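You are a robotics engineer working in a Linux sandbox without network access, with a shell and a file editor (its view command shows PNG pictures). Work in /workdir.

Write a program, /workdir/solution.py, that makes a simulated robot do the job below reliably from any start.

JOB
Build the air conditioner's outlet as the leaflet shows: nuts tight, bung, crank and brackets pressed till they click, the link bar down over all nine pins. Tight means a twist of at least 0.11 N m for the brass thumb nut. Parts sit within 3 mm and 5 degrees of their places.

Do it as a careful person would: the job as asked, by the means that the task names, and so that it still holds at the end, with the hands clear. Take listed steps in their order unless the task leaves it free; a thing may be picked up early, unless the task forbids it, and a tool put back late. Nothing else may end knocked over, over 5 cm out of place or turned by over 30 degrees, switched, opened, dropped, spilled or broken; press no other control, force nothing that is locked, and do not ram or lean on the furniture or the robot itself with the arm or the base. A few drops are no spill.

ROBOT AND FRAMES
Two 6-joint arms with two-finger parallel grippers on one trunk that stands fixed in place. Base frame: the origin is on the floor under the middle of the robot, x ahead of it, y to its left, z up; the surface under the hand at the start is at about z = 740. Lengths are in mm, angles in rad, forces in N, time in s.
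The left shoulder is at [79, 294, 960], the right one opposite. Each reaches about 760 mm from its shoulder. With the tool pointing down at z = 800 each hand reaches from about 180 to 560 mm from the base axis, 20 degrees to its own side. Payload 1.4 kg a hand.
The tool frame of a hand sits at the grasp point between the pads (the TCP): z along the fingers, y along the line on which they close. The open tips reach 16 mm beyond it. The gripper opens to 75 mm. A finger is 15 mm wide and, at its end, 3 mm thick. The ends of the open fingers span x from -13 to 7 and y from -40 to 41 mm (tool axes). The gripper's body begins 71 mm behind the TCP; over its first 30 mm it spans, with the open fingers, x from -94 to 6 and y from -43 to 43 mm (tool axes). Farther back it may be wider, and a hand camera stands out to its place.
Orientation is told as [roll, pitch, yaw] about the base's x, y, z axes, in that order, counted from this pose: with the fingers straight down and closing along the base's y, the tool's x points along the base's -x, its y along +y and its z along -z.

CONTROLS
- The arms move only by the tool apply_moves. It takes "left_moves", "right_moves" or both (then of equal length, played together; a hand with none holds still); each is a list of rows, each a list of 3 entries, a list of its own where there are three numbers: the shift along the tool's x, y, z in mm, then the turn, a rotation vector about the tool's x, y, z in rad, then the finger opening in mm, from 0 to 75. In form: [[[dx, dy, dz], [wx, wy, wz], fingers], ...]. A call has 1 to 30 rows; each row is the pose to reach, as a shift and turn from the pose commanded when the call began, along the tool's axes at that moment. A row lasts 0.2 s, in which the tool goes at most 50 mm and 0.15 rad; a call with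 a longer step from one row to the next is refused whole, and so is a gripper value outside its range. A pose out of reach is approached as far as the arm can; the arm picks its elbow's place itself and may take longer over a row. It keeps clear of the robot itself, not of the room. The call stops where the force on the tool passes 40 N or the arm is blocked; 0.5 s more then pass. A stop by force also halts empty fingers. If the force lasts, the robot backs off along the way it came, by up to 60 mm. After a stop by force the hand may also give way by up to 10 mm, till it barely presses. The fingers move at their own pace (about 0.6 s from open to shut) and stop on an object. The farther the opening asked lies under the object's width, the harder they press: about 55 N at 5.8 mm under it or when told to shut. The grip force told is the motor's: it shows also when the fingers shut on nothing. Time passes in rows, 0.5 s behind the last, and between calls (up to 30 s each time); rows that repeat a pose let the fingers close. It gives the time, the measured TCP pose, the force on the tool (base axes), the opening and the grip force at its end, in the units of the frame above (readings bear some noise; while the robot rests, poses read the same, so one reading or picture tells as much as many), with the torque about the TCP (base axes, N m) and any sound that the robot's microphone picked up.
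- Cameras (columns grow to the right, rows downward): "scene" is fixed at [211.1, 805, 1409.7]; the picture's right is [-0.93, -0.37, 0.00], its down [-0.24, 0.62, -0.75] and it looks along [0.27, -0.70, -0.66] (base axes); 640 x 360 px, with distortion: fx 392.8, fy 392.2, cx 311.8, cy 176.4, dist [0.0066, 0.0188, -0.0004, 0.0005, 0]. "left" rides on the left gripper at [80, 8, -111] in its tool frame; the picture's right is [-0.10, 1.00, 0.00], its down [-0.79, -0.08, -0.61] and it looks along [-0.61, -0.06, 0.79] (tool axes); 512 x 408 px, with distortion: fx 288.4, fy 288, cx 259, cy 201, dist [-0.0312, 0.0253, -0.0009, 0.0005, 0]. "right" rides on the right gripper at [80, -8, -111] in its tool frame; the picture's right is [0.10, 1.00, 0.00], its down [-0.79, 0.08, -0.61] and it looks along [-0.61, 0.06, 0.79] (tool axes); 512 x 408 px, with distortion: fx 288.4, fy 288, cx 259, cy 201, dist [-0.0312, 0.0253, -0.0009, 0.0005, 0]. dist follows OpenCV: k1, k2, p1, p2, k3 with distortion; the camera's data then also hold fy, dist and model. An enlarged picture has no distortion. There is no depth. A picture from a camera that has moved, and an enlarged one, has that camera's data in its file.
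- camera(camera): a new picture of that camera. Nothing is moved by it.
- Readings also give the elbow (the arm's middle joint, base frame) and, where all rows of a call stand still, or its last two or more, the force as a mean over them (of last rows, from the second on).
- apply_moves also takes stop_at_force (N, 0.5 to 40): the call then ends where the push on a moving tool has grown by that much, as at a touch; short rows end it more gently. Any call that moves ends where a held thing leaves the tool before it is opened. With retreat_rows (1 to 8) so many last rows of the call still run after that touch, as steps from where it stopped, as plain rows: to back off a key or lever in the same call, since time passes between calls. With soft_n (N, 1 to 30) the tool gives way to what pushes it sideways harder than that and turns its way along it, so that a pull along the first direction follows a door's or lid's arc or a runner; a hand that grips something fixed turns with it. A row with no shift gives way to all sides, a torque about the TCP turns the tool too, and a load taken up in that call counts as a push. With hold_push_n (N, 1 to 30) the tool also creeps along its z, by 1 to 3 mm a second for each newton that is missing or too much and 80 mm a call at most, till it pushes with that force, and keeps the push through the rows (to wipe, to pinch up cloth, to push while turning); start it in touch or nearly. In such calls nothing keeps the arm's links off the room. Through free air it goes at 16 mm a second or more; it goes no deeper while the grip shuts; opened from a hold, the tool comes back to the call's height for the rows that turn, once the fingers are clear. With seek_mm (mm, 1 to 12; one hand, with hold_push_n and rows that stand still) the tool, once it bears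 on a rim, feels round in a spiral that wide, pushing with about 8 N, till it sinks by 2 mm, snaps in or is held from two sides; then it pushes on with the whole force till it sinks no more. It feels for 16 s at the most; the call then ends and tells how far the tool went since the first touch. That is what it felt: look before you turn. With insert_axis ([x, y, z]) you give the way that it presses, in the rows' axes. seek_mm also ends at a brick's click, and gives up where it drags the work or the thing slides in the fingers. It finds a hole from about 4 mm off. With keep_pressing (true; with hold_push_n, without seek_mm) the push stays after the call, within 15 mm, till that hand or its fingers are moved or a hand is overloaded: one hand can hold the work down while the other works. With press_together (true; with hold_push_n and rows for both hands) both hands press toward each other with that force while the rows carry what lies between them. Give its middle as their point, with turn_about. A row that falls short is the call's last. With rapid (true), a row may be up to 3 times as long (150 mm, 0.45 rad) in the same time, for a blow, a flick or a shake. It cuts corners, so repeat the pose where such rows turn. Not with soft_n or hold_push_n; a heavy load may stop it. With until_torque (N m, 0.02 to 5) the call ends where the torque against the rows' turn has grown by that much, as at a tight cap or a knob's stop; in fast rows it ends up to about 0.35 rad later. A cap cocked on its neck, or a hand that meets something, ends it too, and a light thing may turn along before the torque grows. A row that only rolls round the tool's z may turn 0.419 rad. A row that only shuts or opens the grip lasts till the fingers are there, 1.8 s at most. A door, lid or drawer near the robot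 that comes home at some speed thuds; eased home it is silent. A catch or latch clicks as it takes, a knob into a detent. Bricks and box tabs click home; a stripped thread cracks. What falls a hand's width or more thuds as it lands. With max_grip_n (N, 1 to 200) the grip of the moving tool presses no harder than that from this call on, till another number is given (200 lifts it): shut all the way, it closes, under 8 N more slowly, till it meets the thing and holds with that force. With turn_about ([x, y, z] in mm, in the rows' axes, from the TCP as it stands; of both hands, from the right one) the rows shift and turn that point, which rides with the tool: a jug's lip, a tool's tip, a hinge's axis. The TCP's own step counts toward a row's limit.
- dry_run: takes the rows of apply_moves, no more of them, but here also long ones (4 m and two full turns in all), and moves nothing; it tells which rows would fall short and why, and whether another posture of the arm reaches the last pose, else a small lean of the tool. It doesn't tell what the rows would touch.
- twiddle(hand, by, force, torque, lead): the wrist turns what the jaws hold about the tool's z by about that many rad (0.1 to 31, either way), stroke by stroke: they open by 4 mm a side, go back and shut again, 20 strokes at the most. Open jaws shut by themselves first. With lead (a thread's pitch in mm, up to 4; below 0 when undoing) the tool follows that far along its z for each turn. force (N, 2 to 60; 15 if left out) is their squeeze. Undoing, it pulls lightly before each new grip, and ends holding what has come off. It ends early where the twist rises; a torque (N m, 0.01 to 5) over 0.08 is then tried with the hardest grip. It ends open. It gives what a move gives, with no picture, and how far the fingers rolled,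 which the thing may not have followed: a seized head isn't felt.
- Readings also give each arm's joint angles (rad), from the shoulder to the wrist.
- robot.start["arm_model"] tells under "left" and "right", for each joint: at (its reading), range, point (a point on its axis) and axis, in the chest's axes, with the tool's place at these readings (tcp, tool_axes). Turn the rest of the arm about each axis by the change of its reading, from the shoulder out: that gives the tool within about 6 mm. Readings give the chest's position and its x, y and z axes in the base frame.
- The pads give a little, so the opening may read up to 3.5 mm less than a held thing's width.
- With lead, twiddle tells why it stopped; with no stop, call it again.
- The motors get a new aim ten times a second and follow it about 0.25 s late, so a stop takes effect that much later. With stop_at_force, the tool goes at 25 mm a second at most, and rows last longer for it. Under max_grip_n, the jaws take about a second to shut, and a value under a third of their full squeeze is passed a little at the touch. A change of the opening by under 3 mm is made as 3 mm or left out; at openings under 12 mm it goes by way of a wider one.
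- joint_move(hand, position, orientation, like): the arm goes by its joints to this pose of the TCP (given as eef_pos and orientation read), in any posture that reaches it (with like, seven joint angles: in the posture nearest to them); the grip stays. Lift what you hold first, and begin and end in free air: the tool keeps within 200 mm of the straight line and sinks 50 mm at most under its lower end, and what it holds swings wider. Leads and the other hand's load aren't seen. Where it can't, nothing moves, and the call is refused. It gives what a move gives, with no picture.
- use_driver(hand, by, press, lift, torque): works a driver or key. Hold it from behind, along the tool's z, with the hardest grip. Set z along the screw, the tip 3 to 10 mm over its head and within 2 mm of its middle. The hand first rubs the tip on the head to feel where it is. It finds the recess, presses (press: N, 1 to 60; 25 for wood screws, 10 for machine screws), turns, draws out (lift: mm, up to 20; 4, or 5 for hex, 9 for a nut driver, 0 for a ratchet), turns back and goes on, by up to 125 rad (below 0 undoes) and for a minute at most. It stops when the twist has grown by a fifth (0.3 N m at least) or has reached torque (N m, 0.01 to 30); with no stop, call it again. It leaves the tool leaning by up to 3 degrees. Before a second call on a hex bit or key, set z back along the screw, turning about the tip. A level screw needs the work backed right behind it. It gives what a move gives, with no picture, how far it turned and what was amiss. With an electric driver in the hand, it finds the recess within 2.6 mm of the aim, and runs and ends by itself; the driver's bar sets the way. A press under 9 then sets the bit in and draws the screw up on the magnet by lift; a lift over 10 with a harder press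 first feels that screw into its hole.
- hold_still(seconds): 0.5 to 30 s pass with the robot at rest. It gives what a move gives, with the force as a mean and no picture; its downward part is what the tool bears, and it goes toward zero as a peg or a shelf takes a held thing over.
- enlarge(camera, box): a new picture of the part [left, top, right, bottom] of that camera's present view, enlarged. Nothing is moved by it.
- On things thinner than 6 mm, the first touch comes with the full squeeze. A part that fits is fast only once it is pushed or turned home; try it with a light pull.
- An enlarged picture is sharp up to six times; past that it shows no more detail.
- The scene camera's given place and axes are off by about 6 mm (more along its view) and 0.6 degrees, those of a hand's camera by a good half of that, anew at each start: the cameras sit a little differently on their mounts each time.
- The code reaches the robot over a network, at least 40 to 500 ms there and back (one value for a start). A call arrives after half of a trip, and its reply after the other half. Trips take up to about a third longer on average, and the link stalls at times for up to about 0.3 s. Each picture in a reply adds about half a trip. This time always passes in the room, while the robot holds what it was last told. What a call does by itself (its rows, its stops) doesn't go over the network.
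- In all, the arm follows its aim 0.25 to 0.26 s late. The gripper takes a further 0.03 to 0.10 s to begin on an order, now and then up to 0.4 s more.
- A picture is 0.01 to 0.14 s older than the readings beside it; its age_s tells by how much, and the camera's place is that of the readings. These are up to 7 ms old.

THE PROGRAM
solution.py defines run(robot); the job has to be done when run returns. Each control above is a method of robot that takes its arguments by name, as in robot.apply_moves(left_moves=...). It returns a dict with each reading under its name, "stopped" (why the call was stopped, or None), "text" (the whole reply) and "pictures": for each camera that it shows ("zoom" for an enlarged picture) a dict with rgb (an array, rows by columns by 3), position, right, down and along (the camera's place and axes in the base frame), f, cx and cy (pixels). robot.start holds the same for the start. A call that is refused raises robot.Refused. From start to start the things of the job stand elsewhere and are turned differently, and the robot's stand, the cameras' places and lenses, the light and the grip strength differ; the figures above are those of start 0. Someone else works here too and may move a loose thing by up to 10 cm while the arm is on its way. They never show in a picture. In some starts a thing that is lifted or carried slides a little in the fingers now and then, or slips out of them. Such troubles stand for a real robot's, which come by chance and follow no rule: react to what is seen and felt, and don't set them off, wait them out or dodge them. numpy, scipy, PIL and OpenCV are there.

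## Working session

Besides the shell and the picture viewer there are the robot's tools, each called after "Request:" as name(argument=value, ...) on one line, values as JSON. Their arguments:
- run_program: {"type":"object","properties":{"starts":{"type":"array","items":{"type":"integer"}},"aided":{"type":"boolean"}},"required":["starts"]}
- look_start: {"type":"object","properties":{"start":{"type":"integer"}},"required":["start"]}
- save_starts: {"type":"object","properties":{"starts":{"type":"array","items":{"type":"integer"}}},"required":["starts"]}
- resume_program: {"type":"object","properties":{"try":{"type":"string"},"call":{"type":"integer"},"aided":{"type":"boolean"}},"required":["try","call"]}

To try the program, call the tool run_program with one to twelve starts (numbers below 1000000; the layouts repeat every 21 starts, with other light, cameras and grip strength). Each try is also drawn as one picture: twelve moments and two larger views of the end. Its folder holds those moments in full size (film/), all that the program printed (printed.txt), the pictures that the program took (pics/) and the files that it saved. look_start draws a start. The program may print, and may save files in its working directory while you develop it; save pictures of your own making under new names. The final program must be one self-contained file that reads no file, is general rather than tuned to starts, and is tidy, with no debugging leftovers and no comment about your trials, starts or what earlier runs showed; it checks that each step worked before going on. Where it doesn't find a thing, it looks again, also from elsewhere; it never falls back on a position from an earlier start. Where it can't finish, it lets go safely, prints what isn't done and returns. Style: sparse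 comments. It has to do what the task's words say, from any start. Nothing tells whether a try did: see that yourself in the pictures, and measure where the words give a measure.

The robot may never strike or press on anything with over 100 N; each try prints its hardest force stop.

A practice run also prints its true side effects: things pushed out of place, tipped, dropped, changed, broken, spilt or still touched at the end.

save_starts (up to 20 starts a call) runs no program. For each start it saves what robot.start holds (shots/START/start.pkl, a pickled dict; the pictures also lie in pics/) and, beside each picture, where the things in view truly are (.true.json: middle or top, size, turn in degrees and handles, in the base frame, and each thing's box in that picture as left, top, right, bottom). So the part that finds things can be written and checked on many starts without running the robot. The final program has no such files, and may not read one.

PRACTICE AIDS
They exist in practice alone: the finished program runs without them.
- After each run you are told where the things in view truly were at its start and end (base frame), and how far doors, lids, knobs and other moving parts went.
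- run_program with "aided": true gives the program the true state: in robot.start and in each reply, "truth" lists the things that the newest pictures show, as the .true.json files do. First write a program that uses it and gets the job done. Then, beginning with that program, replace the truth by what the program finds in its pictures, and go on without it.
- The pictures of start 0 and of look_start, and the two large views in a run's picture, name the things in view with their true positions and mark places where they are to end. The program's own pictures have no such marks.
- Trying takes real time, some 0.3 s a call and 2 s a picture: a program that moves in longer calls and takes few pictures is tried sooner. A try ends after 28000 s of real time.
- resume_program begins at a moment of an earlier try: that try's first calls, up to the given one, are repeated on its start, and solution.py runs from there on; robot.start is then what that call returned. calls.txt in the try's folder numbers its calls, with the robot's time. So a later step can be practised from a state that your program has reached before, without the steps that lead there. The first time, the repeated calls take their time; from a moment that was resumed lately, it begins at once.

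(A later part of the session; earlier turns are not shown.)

```bash
cd /workdir && cat src/plan.py
```

```text
# ---------------------------------------------------------------- room for the gripper

def skin(rings, step):
    """Points on the sides of a solid."""
    pts = []
    for a, b in zip(rings, rings[1:]):
        for t in np.linspace(0, 1, int(np.linalg.norm(b - a, axis=1).max() / step) + 2):
            ring = a + (b - a) * t
            for p, q in zip(ring, np.roll(ring, -1, 0)):
                pts += list(np.linspace(p, q, int(np.linalg.norm(q - p) / step) + 1, endpoint=False))
    return np.array(pts)


def gripper_cloud():
    """Points on the shut gripper, the side that each opens to, and the grade of berth that it needs."""
    groups = [(skin(s, (4, 7, 12)[i % 3]), 1 - 2 * (i // 3), i % 3) for i, s in enumerate(finger_solids(0))]
    bulk = [block(-96, 8, -46, 46, -92, -52), block(-96, 8, -1, 1, -53, -52), block(-75, -13, -30, 30, -195, -92),
            [level(oblong(62, 86, -22, 22), -103), level(oblong(66, 98, -22, 22), -122), level(oblong(40, 80, -22, 22), -150)],
            block(0, 60, -8, 8, -128, -116)]
    groups += [(skin(s, 15), 0, 2) for s in bulk]
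    return (np.vstack([g[0] for g in groups]).astype(np.float32),
            *(np.concatenate([np.full(len(g[0]), g[k]) for g in groups]) for k in (1, 2)))


CLOUD, CLOUD_SIDE, CLOUD_GRADE = gripper_cloud()
BERTHS = ((1, 0.8), (3, 2.5), (6, 7), (14, 22), (26, 28))


class Relief:
    """The height of what stands at each place, grown by each berth (sideways, upwards)."""

    def __init__(self, things, low=(-100, -760), high=(1020, 820), floor=TABLE, extra=None):
        self.low = vec(*low)
        self.height = np.full(tuple(np.subtract(high, low)), floor, np.float32)
        for shape, T, grow in things:
            for rings, (normals, offsets) in zip(shape.solids, shape.hulls):
                normals = normals @ T[:3, :3].T
                self.add(apply(T, np.vstack(rings)), normals, offsets + normals @ T[:3, 3], grow)
            if shape.well is not None:
                cv2.fillConvexPoly(self.height, np.int32((apply(T, shape.well)[:, :2] - self.low)[:, ::-1] * 16), TABLE + 4, shift=4)
        if extra is not None:
            self.height = np.maximum(self.height, extra(self))
        grown, maps, last = self.height, [], 0
        for aside, above in BERTHS:
            grown, last = cv2.dilate(grown, disc(aside - last)), aside
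            maps.append(grown + above)
        self.maps = np.array(maps)

    def add(self, corners, normals, offsets, grow):
        at = np.clip(np.floor(corners[:, :2].min(0) - self.low - grow - 1), 0, None).astype(int)
        to = np.clip(np.ceil(corners[:, :2].max(0) - self.low + grow + 2), 0, None).astype(int)
        part = self.height[at[0]:to[0], at[1]:to[1]]
        if part.size:
            mask = np.zeros(part.shape, np.uint8)
            cv2.fillConvexPoly(mask, cv2.convexHull(np.int32((corners[:, :2] - self.low - at)[:, ::-1] * 16)), 1, shift=4)
            top, roofs = np.full(part.shape, -1e4, np.float32), normals[:, 2] > 0.3
            planes = (offsets[roofs] - (np.argwhere(mask) + self.low + at) @ normals[roofs, :2].T) / normals[roofs, 2]
            top[mask > 0] = planes.min(1, initial=corners[:, 2].max())
            np.maximum(part, cv2.dilate(top, disc(grow)), part)

    def cells(self, pts):
        i = np.clip((pts[..., :2] - (self.low - 0.5).astype(np.float32)).astype(np.int32), 0, np.array(self.height.shape) - 1)
        return i[..., 0], i[..., 1]

    def over(self, pts, grade):
        """How far the lowest of the points lies over its berth."""
        return (pts[..., 2] - self.maps[(grade,) + self.cells(pts)]).min(-1)

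    def room(self, Ts, openings, more=0, least=0):
        """The same for the gripper at each of the tool poses."""
        out = np.zeros(len(Ts))
        grade = np.clip(CLOUD_GRADE + more, least, len(BERTHS) - 1)
        for i in range(0, len(Ts), 500):
            T = Ts[i:i + 500].astype(np.float32)
            half = (np.broadcast_to(openings, len(Ts))[i:i + 500, None, None] * CLOUD_SIDE[:, None] / 2).astype(np.float32)
            out[i:i + 500] = self.over(CLOUD @ T[:, :3, :3].transpose(0, 2, 1) + T[:, None, :3, 3] + half * T[:, None, :3, 1], grade)
        return out


# ---------------------------------------------------------------- grips

ALL_ROUND = range(0, 180, 15)
STANDING, LYING = np.eye(4), rot_y(math.pi / 2)
NUT_GRIP, NUT_OPENING = 9.8, 29.0
PADS = (((0, 0, 8.5), 0.0), ((1, 0, 12.5), 0.3), ((3, 0, 14), 0.8))
# Where a part can be held: the point between the pads, about how wide it is there,
# the headings of the closing line in the given axes, and a cost.
HOLDS = {
    BUNG: [((0, 0, 13.5), 17, STANDING, [90], 0), ((0, 0, 15), 17, STANDING, [90], 0.3)],
    NUT: [((0, 0, NUT_GRIP), 19.8, STANDING, [90], 0)],
    MOTOR: [((0, 0, z), 28.2, STANDING, range(60, 121, 10), c) for z, c in ((11, 0), (15.5, 0.6))] +
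           [((0, 0, 27.5), 5, STANDING, ALL_ROUND, 2)],
    CRANK: [((0, 0, z), 13, STANDING, (0, 30, 60, 84, 96, 120, 150), 0) for z in (13, 17, 21, 29)] + [((0, 0, 17.5), 35, LYING, [0], 2)] +
           [((x, 7.55, 32), 28.1, STANDING, [90], 1.2 + abs(x) / 3) for x in (-1, 0, 1)],
    BRACKET: [((x, 0, z), 30, STANDING, [90], abs(x) / 5) for x in (-2, 0, 2) for z in (19, 28)] +
             [((0, y, z), 11.8, STANDING, [0], c) for y, z, c in ((0, 18, 0), (10, 28, 0.5), (-10, 28, 0.5))] +
             [((x, y * s, z), w, LYING, [90 + a * s for a in angles], 2) for x in (-1.5, 1.5) for s in (1, -1)
              for y, z, w, angles in ((0, 22.6, 38.5, (30, 40)), (2.6, 18.2, 41.5, (53, 63)), (7, 17.5, 35, (90,)))],
    VANE: [((0, y, z), 2.5, STANDING, [0], abs(y) / 30) for y, z in ((2, 46), (-3, 42), (-8, 40), (-13, 38), (-18, 35), (11, 42), (15, 36))] +
          [((0, 17, z), 4.4, STANDING, ALL_ROUND, 7) for z in (60, 62.3)] +
          [((0, -1.7, z), 46.2, STANDING, [90], 1.5) for z in (25, 35)] + [((0, 0, 4.5), 7.8, STANDING, range(0, 180, 30), 3)] +
          [((x * s, -1.7, 23), 46.2, STANDING, [90 + 5 * s], 2 + x / 2) for s in (1, -1) for x in (-1.5, -0.5, 0.5, 1.5, 2.5)],
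    BAR: [((x, 0, z), w, STANDING, [a], c + abs(x) / 45) for x in (-111.5, -31.5, 48.5)
          for z, w, a, c in ((6, 13.9, 90, 0), (9, 23.4, 0, 0.6), (10, 23.4, 0, 1))],
    LOUVRE: [((x, 0, 1), 42, STANDING, [90], abs(x) / 40) for x in range(-100, 101, 5)],
    BASE: [((x, RAIL_Y, 11), 22, STANDING, [90], abs(x) / 100) for x in range(-165, 100, 40)] +
          [((x, 61.8, 15), 3.2, STANDING, [90], 0.5 + abs(x) / 100) for x in range(-165, 100, 40)] +
          [((x, y, 11), 18, STANDING, [0], 2.5) for x, y in SOCKETS]}
SPARES = (14.0, 9.0, 6.0, 4.5)
# How far over its seat a part may be when the fingers open.
LEFT_AT = {BUNG: -1.5, MOTOR: 1.5, NUT: 5.0, CRANK: -1.0, VANE: 1.0, BAR: 1.0, BRACKET: -1.5, LOUVRE: 1.0}


class Grips:
    """Every way to hold a kind of part, as tool poses in the part's axes."""

    def __init__(self, kind):
        self.kind, self._clear = kind, {}
        rows = []
        for centre, nominal, axes, headings, cost in HOLDS[kind]:
            pts = kind.shape.points[np.linalg.norm(kind.shape.points - centre, axis=1) < 130]
            for yaw in [a - 90 + flip for a in headings for flip in (0, 180)[:2 if kind.turn == 360 else 1]]:
                for pitch in sorted({*range(-180, 180, 10), -135, -45, 45, 55, 65, 135}) if kind in SMALL else range(-50, 51, 5):
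                    for pad, extra in PADS:
                        G = pose(centre) @ axes @ aimed((0, 0, 0), yaw, pitch) @ pose(-vec(*pad))
                        local = apply(inv(G), pts)
                        near = local[np.abs(local[:, 1]) < nominal / 2 + 25]
                        low, high = self.shut(near)
                        if abs(high - low - nominal) < 1.2:
                            extra += 1.5 * any(abs(np.ptp(self.shut(near - 2 * way)) - nominal) > 1.2 for way in (UP, -G[2, :3]))
                            G = G @ shift(y=(low + high) / 2)
                            span = 2 * np.abs(local[:, 1] - (low + high) / 2).max()
                            rows.append((G, high - low, span, apply(G, pad), cost + extra))
        self.G, self.width, self.span, self.centre, self.cost = map(np.array, zip(*rows))

    @staticmethod
    def rim(pts):
        """How far the points lie within the fingers' outline, as seen along the closing line."""
        x, _, z = pts.T
        return np.minimum(np.minimum(16 - z, 7 - x), (x - np.interp(z, (-54, -33, -11.4, 16), (-96, -49, -26, -5.5))) * 0.8)

    @staticmethod
    def shut(pts):
        """Where the two pads meet these points, if they do so well inside their rims and nothing else is met."""
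        (_, y, z), rim = pts.T, Grips.rim(pts)
        pad = (rim > 1.2) & (z > -11)
        if not pad.any():
            return 0, 0
        low, high = y[pad].min(), y[pad].max()
        out = np.maximum(low - y, y - high)
        met = (rim > -0.6) & (z > -95) & (out > np.interp(z, (-50, -49, -33, -11.4), (-99, 3, 2, 0.5)))
        return (0, 0) if met.any() else (low, high)

    def clear(self, T):
        """For each grip, the width that the fingers must open past to come down over the part at T; inf if none will do."""
        key = tuple(np.round(T[2, :3], 2))
        if key not in self._clear:
            R = pose(R=T[:3, :3])
            Ts, clear = R @ self.G, np.full(len(self.G), np.inf)
            own = Relief([(self.kind.shape, R, 0)], (-240, -240), (240, 240), -1000)
            for widths in (self.width, self.span):
                k = np.flatnonzero((Ts[:, 2, 2] < -0.3) & (np.abs(Ts[:, 2, 1]) < 0.45) & (clear == np.inf) & (widths < 62))
                k = k[own.room(Ts[k], widths[k] + SPARES[2]) > 0]
                clear[k] = widths[k]
            self._clear[key] = clear
        return self._clear[key]


def upright(kind, T):
    """A round part's pose, spun so that its x leans up as far as it can."""
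    return T @ rot_z(math.atan2(T[2, 1], T[2, 0])) if kind.turn == 0 and abs(T[2, 2]) < 0.95 else T


def likenesses(kind):
    return [rot_z(a * DEG) for a in range(0, 360, kind.turn or 15)]


Site = collections.namedtuple('Site', 'T anchor entry cost')
Leg = collections.namedtuple('Leg', 'hand G width centre site onto cost first_clear last_clear index')


class Planner:
    """Finds grips, places to change the grip at, and ways through the air."""

    def __init__(self, scene):
        self.scene, self.belief, self.grips, self.shunned = scene, scene.belief, functools.lru_cache(Grips), []
        feet = Shape([rod(64, 800, 1400, root(hand)[:2]) for hand in SIDE], step=500)
        self.body = Relief([(BEAM, np.eye(4), 0), (feet, np.eye(4), 0)], high=(200, 820), floor=0)

    def relief(self, but=None):
        things = [(BEAM, np.eye(4), 0)]
        for t in sorted(self.scene.standing(but), key=lambda t: t.kind not in BOARDS):
            known = t.seat is not None or t in self.belief.things
            things.append((t.kind.shape, t.T, 8 if t.kind is LEAFLET else 0 if known else 4))
        return Relief(things, extra=self.strange)

    def spread(self, relief, grid):
        """A map on the scene's coarse grid, brought to the relief's."""
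        M = np.array([[CELL, 0, GRID_Y[0] - relief.low[1]], [0, CELL, GRID_X[0] - relief.low[0]]])
        return cv2.warpAffine(grid.astype(np.uint8), M, relief.height.shape[::-1]) > 0

    def strange(self, relief):
        """Things that are no part of the job are given a hand's width."""
        return TABLE + np.float32(45) * self.spread(relief, self.scene.strange)

    def postures(self, hand, Ts):
        x = self.belief.x[self.belief.part(hand)]
        return joints(hand, inv(about(root(hand), x[Belief.ROOT])) @ Ts) - x[:6]

    def reach(self, hand, Ts, rise=45):
        return np.minimum(slack(self.postures(hand, Ts)), slack(self.postures(hand, raised(Ts, rise))))

    def allowed(self, hand, Ts, openings):
        """Whether the robot, which goes by its own readings, takes these poses to be clear of its body."""
        ok = Ts[:, 0, 3] > 340
        k = np.flatnonzero(~ok)
        if len(k):
            read = np.array([forward(hand, q) for q in self.postures(hand, Ts[k])])
            ok[k] = self.body.room(read, np.broadcast_to(openings, len(Ts))[k], least=2) > 0
        return ok

    def price(self, relief, hand, Ts, widths, clears, weight=1.0):
        """What it costs to hold something with each of these tool poses; inf where it can't be done."""
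        ease = self.reach(hand, Ts)
        cost = weight * (np.arccos(np.clip(-Ts[:, 2, 2], -1, 1)) / 0.75) ** 2 + np.interp(ease, (0.045, 0.1, 0.17), (2.3, 0.6, 0))
        cost[ease < 0.045] = np.inf
        for openings, more, fine in ((clears + SPARES[3], 0, np.inf), (widths, 0, np.inf), (clears + SPARES[2], 0, 1.0),
                                     (clears + SPARES[0], 0, 0.5), (clears + SPARES[1], 1, 0.7)):
            k = np.flatnonzero(cost < np.inf)
            cost[k[relief.room(Ts[k], openings[k], more) < 0]] += fine
        k = np.flatnonzero(cost < np.inf)
        cost[k[~self.allowed(hand, Ts[k], clears[k] + SPARES[0])]] = np.inf
        return cost

    def prices(self, relief, kind, T, only=None, weight=1.0):
        """For each hand and grip, the price with the part at T and which likeness of it has that."""
        grips, like = self.grips(kind), np.array(likenesses(kind))
        cost = np.full((len(SIDE), len(grips.G), len(like)), np.inf)
        clears = np.array([grips.clear(T @ S) for S in like]).T
        for h, hand in enumerate(SIDE):
            g, s = np.nonzero((clears < np.inf) & (True if only is None else only[h][:, None]))
            if len(g) and shoulder_distance(hand, T[:3, 3]) < 800:
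                cost[h, g, s] = self.price(relief, hand, T @ like[s] @ grips.G[g], grips.width[g], clears[g, s], weight)
        return cost.min(2), cost.argmin(2)

    def possible(self, arm, T):
        """Whether the tool can go there with what it holds."""
        return self.reach(arm.hand, T[None], 20)[0] > 0.005 and self.relief().room(T[None], arm.grip_width)[0] > -3.5

    def opening(self, thing, T, clear):
        """How wide the fingers may open around the part with the tool at T."""
        relief = self.relief(thing)
        return min(clear + next((s for s in SPARES if relief.room(T[None], clear + s)[0] > 0), SPARES[-1]), 75)

    def way(self, arm, goal, opening):
        """Postures that lead up, across and down to the goal."""
        relief, hand, widest = self.relief(), arm.hand, max(opening, arm.width)

        def room(Ts):
            over = relief.room(Ts, widest, 4)
            if arm.held:
                load = apply(arm.held.T, arm.held.kind.shape.points[::5])
                over = np.minimum(over, relief.over(load @ Ts[:, :3, :3].transpose(0, 2, 1) + Ts[:, None, :3, 3], 4))
            return over

        def within(q):
            return np.clip(q, Q_LOW + 0.035, Q_HIGH - 0.035)

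        ends = np.array([arm.pose(), goal])
        up, down = ([within(joints(hand, arm.aim(raised(T, rise)))) for rise in np.linspace(0, need, math.ceil(need / 25) + 1)]
< truncated lines 273-350 >
...f, kind, pose(move) @ upright(kind, thing.T))[0]
                far = shoulder_distance(nearest_hand(p), p)
                if cost.min() < np.inf or 580 < far < shoulder_distance(nearest_hand(p), p - move) - 15:
                    ease = np.log1p(np.isfinite(cost).sum()) - min(cost.min(), 20)
                    options.append((np.linalg.norm(move) / 60 + far / 150 - ease, ways[-1][0]))
        return [move for _, move in sorted(options, key=lambda o: o[0])]

    @contextlib.contextmanager
    def drawn_in(self, far):
        """The scene as it would be with the base that much nearer, and the rack pushed along by it."""
        scene = self.scene
        with self.belief.trial():
            scene.base.T = shift(-far) @ scene.base.T
            for rack in scene.all(RACK):
                push = max(RACK.high[1] + BASE.high[1] - abs(apply(inv(scene.base.T), rack.middle())[1]), 0)
                for thing in [rack] + scene.loose(BAR) + scene.loose(LOUVRE):
                    thing.T = shift(-push * (far > 0)) @ thing.T
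            yield

    def shortfall(self, thing, goal, margin=0, dearest=np.inf):
        """By how much the base lies too far away for the part to be put in its place."""
        for far in range(0, 150, 6):
            with self.drawn_in(far - margin):
                if thing.kind not in SMALL and self.grippable(thing, thing.T):
                    leg = self.leg(thing, goal)
                    served = leg and leg.cost < dearest
                else:
                    served = self.grippable(thing, raised(self.world(goal), LEFT_AT[thing.kind]))
            if served:
                return far
        return 0

    def late_shortfall(self, spare):
        """The same for the long parts, which ask most of the arms' reach; up to spare mm are given for an easier grip."""
        scene, things, far = self.scene, self.scene.things, [0]
        for i, task in enumerate(TASKS):
            if task.kind not in SMALL:
                fitted = [Thing(t.kind, seat=t.seat) for t in TASKS[:i]]
                scene.things = [t for t in things if all(t.kind is not f.kind for f in fitted)] + fitted
                for thing in scene.loose(task.kind):
                    goal = Site(task.seat, scene.base, task.entry, 0)
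                    far += [self.shortfall(thing, goal, 6), spare and min(self.shortfall(thing, goal, 6, 8), spare)]
        scene.things = things
        return max(far)

    def haul(self, far):
        """The hand and the grip with which the base is best slid that much nearer."""
        base, grips = self.scene.base, self.grips(BASE)
        cost = grips.cost
        for share in (0, 1):
            with self.drawn_in(share * far):
                cost = cost + self.prices(self.relief(base), BASE, base.T)[0]
        h, g = np.unravel_index(cost.argmin(), cost.shape)
        return (list(SIDE)[h], grips.G[g], grips.width[g]) if cost[h, g] < np.inf else None

    def stroke(self, nut, centre):
        """The hand, pitch, pad point and the two yaws of the longest clockwise stroke about centre."""
        relief, yaws, best = self.relief(nut), np.arange(-360, 360, 5), (0, None)
        for hand in [h for h in SIDE if shoulder_distance(h, centre) < 760]:
            for pitch in range(0, 51, 5):
                for pad, extra in PADS:
                    Ts = np.array([aimed(centre, yaw, pitch) @ pose(-vec(*pad)) for yaw in yaws[:72]])
                    ok = self.reach(hand, Ts, 25) > 0.07
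                    ok[ok] = relief.room(Ts[ok], NUT_OPENING) > 0
                    edges = np.flatnonzero(np.diff(np.concatenate([[0], ok, ok, [0]]))).reshape(-1, 2)
                    for first, end in edges:
                        worth = min(yaws[end - 1] - yaws[first], 180) - 1.5 * pitch - 30 * extra + 200
                        if worth > best[0] and end - first > 5:
                            middle, half = (yaws[end - 1] + yaws[first]) / 2, min(yaws[end - 1] - yaws[first], 180) / 2
                            best = worth, (hand, pitch, vec(*pad), middle + half, middle - half)
        return best[1]

    def clearings(self, relief, radius):
        """Flat, free spots before each arm and between them."""
        height = relief.height
        edge = cv2.dilate(height, disc(1)) > cv2.erode(height, disc(1)) + 0.3
        inland = cv2.erode(self.scene.table().astype(np.uint8), disc(36 / CELL)) > 0
        fit_for = self.spread(relief, self.scene.bare & inland) & (height == TABLE)
        for thing in self.scene.things:
            if thing.kind in BOARDS:
                fit_for |= np.abs(height - thing.T[2, 3] - BOARDS[thing.kind]) < 0.4
                for x, y, r, _ in HOLLOWS.get(thing.kind, ()):
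                    i, j = relief.cells(apply(thing.T, (x, y, 0)))
                    edge[i - r:i + r, j - r:j + r] = True
        free = cv2.distanceTransform((fit_for & ~edge).astype(np.uint8), cv2.DIST_L2, 3)
        away = cv2.distanceTransform((height < TABLE + 24).astype(np.uint8), cv2.DIST_L2, 3)
        cells = np.argwhere((free > radius)[::4, ::4]) * 4
        worth = np.minimum(free, radius + 15)[tuple(cells.T)] + 0.5 * np.minimum(away, 110)[tuple(cells.T)]
        spots = []
        for wish in [(x, y * s) for x, y in ((330, 300), (450, 300), (330, 70), (450, 70)) for s in (1, -1)] * bool(len(cells)):
            i, j = cells[(worth - 0.4 * np.linalg.norm(cells + relief.low - wish, axis=1)).argmax()]
            spot = vec(*(relief.low + (i, j)), height[i, j])
            spots += [spot] * all(np.linalg.norm(spot - s) > 40 for s in spots)
        return spots

    def sites(self, relief, kind, T, spare_seats):
        """Where a part that lies at T could be set down to be taken anew."""
        sites = []
        yaws = [rot_z(a * DEG) for a in range(0, 360, 30)]
        if kind is VANE:
            holes = [(b, shift(x, y, 5)) for b in self.scene.all(VANE_BLOCK) for x, y in VANE_NESTS]
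            for anchor, at in holes + [(self.scene.base, seat) for seat in spare_seats]:
                sites += [Site(at @ yaw, anchor, 10, 0.5) for yaw in yaws]
        if kind is BRACKET:
            sites += [Site(shift(115, y, 4.7) @ rot_z(math.pi / 2), b, 10.3, 0.3) for b in self.scene.all(PARTS_BLOCK) for y in (-25, 25)]
        rests = kind.rests[:{CRANK: 3, BRACKET: 2, MOTOR: 1, BUNG: 2, NUT: 2, VANE: 3}.get(kind, 0)]
        if not kind.turn:
            # A round part that is let go a little aslant rights itself.
            rests = rests + [kind.set_down(rot_y(10 * DEG))]
        level = pose(R=upright(kind, T)[:3, :3])
        if kind in SMALL and level[2, 2] < 0.7 and all(np.linalg.norm(level[2, :3] - r[2, :3]) > 0.15 for r in rests):
            rests = rests + [kind.set_down(level)]
        for spot in self.clearings(relief, 0.6 * kind.radius + 4) if rests else ():
            for rest in rests:
                stands = rest[2, 2] > 0.99
                fee = ({VANE: 9, BRACKET: 2} if stands else {BUNG: 3, NUT: 3, VANE: 3}).get(kind, 0.5)
                sites += [Site(pose(spot) @ yaw @ rest, None, 0, fee)
                          for yaw in yaws[:(kind.turn // 30 or 1) if stands else None]]
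        pts = kind.shape.points[::3]
        return [s for s in sites for p in [apply(self.world(s), pts)]
                if relief.over(p[p[:, 2] > p[:, 2].min() + s.entry + 3.5], 1) > 0]

    def home(self, thing):
        """The site at which the part lies now."""
        board = next((t for t, inside in self.scene.beneath(thing.middle()) if inside > 0), None)
        if board is None or board.kind is RACK:
            return Site(thing.T, None, 0, 0)
        depth = TABLE + BOARDS[board.kind] - apply(thing.T, thing.kind.shape.corners)[:, 2].min()
        return Site(inv(board.T) @ thing.T, board, depth * (depth > 5 and thing.T[2, 2] > 0.98), 0)

    def refuges(self, arm, leg, home, spare_seats):
        """Legs to where the held part can be left the way up that it was; the best hole first, if that is better than any flat place."""
        thing, relief, was = arm.held, self.relief(), self.world(home)
        kind, options = thing.kind, []
        home = home._replace(cost=9 * (kind is VANE and not home.entry and was[2, 2] > 0.9) - 0.5)
        for site in [home] + self.sites(relief, kind, was, spare_seats):
            T = self.world(site)
            ontos = np.array([S for S in likenesses(kind) if (T @ S)[2, :3] @ was[2, :3] > 0.95])
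            if len(ontos):
                widths = np.full(len(ontos), leg.width)
                cost = self.price(relief, arm.hand, T @ ontos @ inv(thing.T), widths, widths - leg.width + leg.first_clear)
                cost += site.cost + shoulder_distance(nearest_hand(T[:3, 3]), T[:3, 3]) / 100
                options.append(leg._replace(site=site, onto=ontos[cost.argmin()], cost=min(cost.min(), 50 + site.cost), last_clear=leg.first_clear))
        options = sorted((o for o in options if o.cost < 40 or o.site is home), key=lambda o: o.cost)
        return options[:1] + [o for o in options[1:] if not o.site.entry][:1]

    @staticmethod
    def world(site):
        return site.T if site.anchor is None else site.anchor.T @ site.T

    def shun(self, leg):
        """A grip that has failed, and those much like it, cost more from now on."""
        self.shunned.append(leg.index)

    def dislike(self, hand, Gs):
        return sum(0.8 * (np.abs(Gs - G)[:, :3, :3].max((1, 2)) < 0.1) for h, G in self.shunned if h == hand) + np.zeros(len(Gs))

    def pinches(self, thing, relief):
        """Tool poses, as low as there is room, at which the fingers would shut on the part; with width and cost."""
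        pts, rows = apply(thing.T, thing.kind.shape.points), []
        own = Relief([(thing.kind.shape, thing.T, 0)], floor=0)
        for yaw, pitch, roll, ahead in itertools.product(range(-180, 180, 10), (-30, -15, 0, 15, 30, 45, 55), (0, -15, 15),
                                                         (-16, -8, 0, 8, 16)):
            T = lowest = aimed(thing.middle() + apply(rot_z(yaw * DEG), (ahead, 0, -3)), yaw, pitch, roll) @ shift(z=-11)
            width = min(np.ptp(pts @ T[:3, 1]), 60)
            for _ in range(3):
                T = raised(lowest, max(0.2 - relief.room(np.array([lowest] * 2), width + vec(0, SPARES[2])).min(), 0))
                local = apply(inv(T), pts)
                low, high = Grips.shut(local)
                lowest, T, width = *(A @ shift(y=(low + high) / 2) for A in (lowest, T)), high - low
            if 2 < width < 68 and own.room(T[None], width + SPARES[2])[0] > 0:
                near = local[Grips.rim(local) > 1.2]
                a, b = (near[np.abs(near[:, 1] - y) < 0.7][:, ::2] for y in (low, high))
                askew = np.linalg.norm(a[:, None] - b, axis=2).min() / width
                unsure = sum(abs(np.ptp(Grips.shut(local - 2 * way)) - width) > 1.2 for way in vec(T[2, :3], (1, 0, 0), (-1, 0, 0)))
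                rows += [(T, width, 12 * askew + 1.5 * unsure)] * bool(askew < 0.35)
        return rows

    def rough_leg(self, thing):
        """Where none of the usual grips serves: any pinch that will lift the part, and a clearing to leave it in."""
        kind, relief, options = thing.kind, self.relief(thing), []
        rows = self.pinches(thing, relief)
        lying = kind.set_down(pose(R=thing.T[:3, :3]))
        sites = np.array([pose(spot) @ rot_z(a * DEG) @ lying for spot in self.clearings(relief, kind.radius + 5) for a in range(0, 360, 30)])
        if not rows or not len(sites):
            return None
        Ts, widths, costs = map(np.array, zip(*rows))
        Gs, bare = inv(thing.T) @ Ts, Relief([], floor=0)
        for hand in SIDE:
            cost = costs + self.price(relief, hand, Ts, widths, widths) + 3 * self.dislike(hand, Gs)
            for i in [i for i in np.argsort(cost)[:5] if cost[i] < np.inf]:
                drop = max(1 - bare.room((lying @ Gs[i])[None], widths[i] + SPARES[0])[0], 0)
                there, width = raised(sites, drop), np.full(len(sites), widths[i])
                total = cost[i] + drop / 3 + self.price(relief, hand, there @ Gs[i], width, width)
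                total += np.abs([shoulder_distance(hand, T[:3, 3]) - 350 for T in there]) / 50
                options.append(Leg(hand, Gs[i], widths[i], apply(Gs[i], (0, 0, 11)), Site(there[total.argmin()], None, 0, 0),
                                   np.eye(4), total.min(), widths[i], widths[i], (hand, Gs[i])))
        return min((leg for leg in options if leg.cost < np.inf), key=lambda leg: leg.cost, default=None)

    def leg(self, thing, goal, spare_seats=(), detours=True, give=0.0):
        """The first pick and place of the cheapest way to bring the part to the goal.

        With give, the fingertips may come to rest on what lies around the part, that much short of their grip."""
        kind, relief = thing.kind, self.relief(thing)
        grips, like = self.grips(kind), likenesses(kind)
        now, end = upright(kind, thing.T), self.world(goal)
        relief.maps[0] -= give
        first, first_like = self.prices(relief, kind, now)
        relief.maps[0] += give
        last, last_like = self.prices(relief, kind, raised(end, LEFT_AT[kind]), weight=4.0 if kind in CLICKING else 2.0)
        last += 2 * grips.cost * (kind in CLICKING)
        carry = np.array([grips.cost + 2.5 + self.dislike(hand, grips.G) for hand in SIDE])
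        total, sites, there = [first + carry + last], [goal], [last_like]
        if total[0].min() > 9 and detours and first.min() < np.inf and last.min() < np.inf:
            between = self.sites(relief, kind, now, spare_seats)
            for only in (np.isfinite(first) | np.isfinite(last), None):
                if between and min(t.min() for t in total) > (9 if only is not None else 18):
                    cost, which = map(np.array, zip(*[self.prices(relief, kind, self.world(s), only) for s in between]))
                    fee = np.array([s.cost + sum(gap(self.world(s), T)[0] for T in (now, end)) / 700 for s in between])[:, None, None]
                    onward = (cost + carry + last).min((1, 2), keepdims=True) + fee
                    for _ in range(2 * (only is None)):
                        onward = np.minimum(onward, (cost + carry + (cost + onward).min(0)).min((1, 2), keepdims=True) + fee)
                    total, sites, there = total + list(first + carry + cost + onward), sites + between, there + list(which)
        s, h, g = np.unravel_index(np.argmin(total), np.shape(total))
        if total[s][h, g] == np.inf:
            return None
        S, onto = inv(thing.T) @ now @ like[first_like[h, g]], like[there[s][h, g]]
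        return Leg(list(SIDE)[h], S @ grips.G[g], grips.width[g], apply(S, grips.centre[g]), sites[s], onto @ inv(S),
                   total[s][h, g], grips.clear(thing.T @ S)[g], grips.clear(self.world(sites[s]) @ onto)[g], (list(SIDE)[h], grips.G[g]))
```

```bash
cd /workdir && sed -n 318,385p src/job.py; echo -------; sed -n 268,354p src/plan.py
```

```text
        arrive()
        self.watch(arm, site.anchor, goal())
        if not entry:
            self.hover(arm, raised(aim(), 8), 8)
            self.watch(arm, site.anchor, goal())
            return arm.line(raised(aim(), -0.7), 1.5, 3)
        misses = presses = 0
        while misses < len(NUDGES) and presses < 3 and self.planner.possible(arm, aim(last)):
            ray = unit((goal() - aim() @ self.belief.mount(arm.hand))[:2, 3])
            nudge = NUDGES[misses] @ vec(ray, (-ray[1], ray[0]))
            for _ in range(3):
                command = arm.aim(aim(entry + 3))
                self.hover(arm, aim(entry + 3))
                self.watch(arm, site.anchor, goal(), misses + presses > 0)
                if gap(command, arm.aim(aim(entry + 3)))[0] < 1.5 and offset()[0] < 2:
                    break
            if misses + presses:
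                arm.play([arm.aim(aim(entry + rise, aside)) for aside, rise in SPIRAL])
            dip = 5 if kind in SMALL else 8
            arm.line(aim(entry - dip), 1.5, 3)
            sunk, beside = depth()
            inside = sunk > 3 or clicks and kind is BUNG and sunk > 0.3 and beside < 2.5
            if not inside and sunk > 1.2:
                arm.line(aim(entry - dip - 2.5), 1.5, 3)
                inside = depth()[0] > max(3.5, sunk + 1.2)
            if inside:
                arm.line(aim(last), 2, 3)
                thing.fast = clicks and arm.press((arm.pose() @ thing.T)[:3, 3], 35, SNAP_TRAVEL[kind] + 1)
                if thing.fast or not clicks:
                    return
            misses, presses = misses + (not inside), presses + bool(inside)
            self.go(arm, aim(entry + 6), 3)
            self.hover(arm, arm.spun(aim(entry + 12), 0.006), 3)
            if not self.sight(arm, site.anchor):
                arrive()
        raise Trouble('the %s does not go in' % kind.name)

    def leave(self, arm, leg):
        thing, site = arm.held, leg.site
        self.place(arm, site, leg.onto)
        self.release(arm, leg.last_clear)
        thing.lodged = site.entry > 0
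        if thing.lodged:
            T = self.planner.world(site)
            self.belief.put(thing, T @ leg.onto, (0.5, 0.5, 0.4, 0.4, 0.4, 2), T, site.anchor)

    def put_down(self, arm, leg, home, spare_seats):
        """Leaves the held part in a safe place, or else on what lies under it."""
        for refuge in self.planner.refuges(arm, leg, home, spare_seats):
            with contextlib.suppress(Trouble):
                return self.leave(arm, refuge)
            if not arm.held:
                return
        relief, T = self.planner.relief(), arm.pose()
        height = min(relief.over(apply(T @ arm.held.T, arm.held.kind.shape.points), 0), relief.room(T[None], arm.width)[0])
        arm.line(raised(T, -max(height, 0)), 4, 3)
        self.release(arm, leg.first_clear)

    def carry(self, thing, leg, spare_seats):
        """One pick and place."""
        arm, home = self.use(leg.hand), self.planner.home(thing)
        try:
            self.pick(arm, thing, leg)
            arm.clicked = False
            self.leave(arm, leg)
        except Trouble:
            self.planner.shun(leg)
-------
        def within(q):
            return np.clip(q, Q_LOW + 0.035, Q_HIGH - 0.035)

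        ends = np.array([arm.pose(), goal])
        up, down = ([within(joints(hand, arm.aim(raised(T, rise)))) for rise in np.linspace(0, need, math.ceil(need / 25) + 1)]
                    for T, need in zip(ends, np.clip(-room(ends), 0, 150)))
        best = None
        for back, out in ((0, 0), (0.1, 0), (0, 0.25), (0.2, 0), (0.1, 0.45), (0.35, 0), (0.3, 0.45), (0.5, 0)):
            across = within(np.linspace(up[-1], down[-1], 24) - vec(0, back, out, -out / 2, 0, 0))
            read = np.array([forward(hand, q) for q in across])
            true = read @ np.array([self.belief.error(hand, q) for q in across])
            worst = min(room(true).min() + 8, self.body.room(read, widest, least=2).min())
            if slack(across).min() > -0.01 and (best is None or worst > best[0]):
                best = worst, list(across[[0, -1]]) * bool(back + out)
                if worst > 0:
                    break
        return up[1:] + (best[1] if best else []) + down[::-1]

    def vantages(self, hand, p, wide):
        """Tool poses from which the camera has a free view of p, each from another side, the best first."""
        relief, eye = self.relief(), self.belief.mount(hand)[:3, 3]
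        rows = [(aimed(p, yaw, pitch) @ pose(-vec(*spot)), cost + abs(pitch - 15) / 40)
                for spot, cost in (((15, 0, 70), 1.5 * wide), ((20, 0, 130), 0.7), ((60, 0, 200), 1.8 - wide))
                for yaw in range(-180, 180, 20) for pitch in range(-20, 61, 10)]
        Ts, cost = map(np.array, zip(*rows))
        q = self.postures(hand, Ts)
        cost += 0.25 * np.abs(q[:, 5]) + 8 * np.maximum(0.2 - slack(q), 0)
        ok = slack(q) > 0.08
        ok[ok] = relief.room(Ts[ok], 75, 3) > 0
        ok[ok] = self.allowed(hand, Ts[ok], 85)
        rays = Ts[:, :3, :3] @ eye + Ts[:, :3, 3] - p
        cost += 2 * (relief.over(p + rays[:, None] * np.linspace(0.2, 1, 25)[:, None], 3) < -22)
        chosen = []
        for i in np.flatnonzero(ok)[np.argsort(cost[ok])]:
            chosen += [i] * all(unit(rays[i]) @ unit(rays[j]) < 0.92 for j in chosen)
        return list(Ts[chosen[:4]])

    def pull(self, thing, moves):
        """The hand, the pose of its shut fingertips behind an edge of the thing, and the first of the moves that they can make with it."""
        relief, without, middle = self.relief(), self.relief(thing), thing.middle()
        tips = CLOUD[(CLOUD[:, 2] > 10) & (CLOUD_GRADE == 0)]
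        turns = [aimed((0, 0, 0), yaw, pitch, roll) for yaw in range(-180, 180, 15)
                 for pitch in (-30, -15, 0, 15, 30, 40, 48, 55) for roll in (0, -25, 25, -40, 40, -52, 52)]
        turns = np.array([pose(-min(apply(R, tips), key=lambda p: p[2])) @ R for R in turns if tilt(R) < 62 * DEG])
        nothing = np.zeros(len(turns))
        for move in moves[:12]:
            way, options = unit(move), []
            for aside in (0, -4, 4, -8, 8, -12, 12):
                line = middle + np.cross(UP, way) * aside + way * np.arange(-45, 20)[:, None]
                top = relief.height[relief.cells(line)]
                ours = top > without.height[relief.cells(line)] + 2
                for i in np.flatnonzero(ours[3:] & (top[3:] > top[2:-1] + 2)) + 3:
                    for back, depth in ((3, 1), (5, 2.5), (7, 3), (5, 6), (11, 5)):
                        Ts = shift(*(line[i] - way * back)[:2], top[i] - depth) @ turns
                        for hand in SIDE:
                            cost = self.price(relief, hand, Ts, nothing, nothing - SPARES[3]) + abs(aside) / 4 + 6 / depth
                            options += [(cost[k], hand, Ts[k], move + way * back) for k in np.argsort(cost)[:6] if cost[k] < np.inf]
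            for _, hand, T, stroke in sorted(options, key=lambda o: o[0]):
                Ts = np.array([pose(stroke * share) @ T for share in (0.25, 0.5, 0.75, 1)])
                if self.reach(hand, Ts).min() > 0.03 and without.room(Ts, 0).min() > 0:
                    return hand, T, stroke

    def grippable(self, thing, T):
        return self.prices(self.relief(thing), thing.kind, upright(thing.kind, T))[0].min() < np.inf

    def shifts(self, thing):
        """Moves over free ground that start a part on its way to where it is easier to grip, the best first."""
        relief, kind, options = self.relief(thing), thing.kind, []
        pts = apply(thing.T, kind.shape.points[::3])
        pts = pts[pts[:, 2] > pts[:, 2].min() + 3.5]
        steps = level(np.vstack([circle(far, 12) for far in (25, 50, 80)]), 0)
        ways, seen = [[]], set()
        for _ in range(3):
            ways, starts = [], ways * (not options)
            for way, step in [(way, step) for way in starts for step in steps]:
                move = sum(way, step)
                p, cell = thing.middle() + move, tuple(np.round(move / 30))
                swept = np.vstack([pts + move - step * share for share in (0, 0.2, 0.4, 0.6)])
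                if way and cell in seen or relief.over(swept, 0) <= 0 or self.scene.inside(p) < 35:
                    continue
                seen.add(cell)
                ways.append(way + [step])
                cost = self.prices(relief, kind, pose(move) @ upright(kind, thing.T))[0]
                far = shoulder_distance(nearest_hand(p), p)
                if cost.min() < np.inf or 580 < far < shoulder_distance(nearest_hand(p), p - move) - 15:
                    ease = np.log1p(np.isfinite(cost).sum()) - min(cost.min(), 20)
                    options.append((np.linalg.norm(move) / 60 + far / 150 - ease, ways[-1][0]))
```

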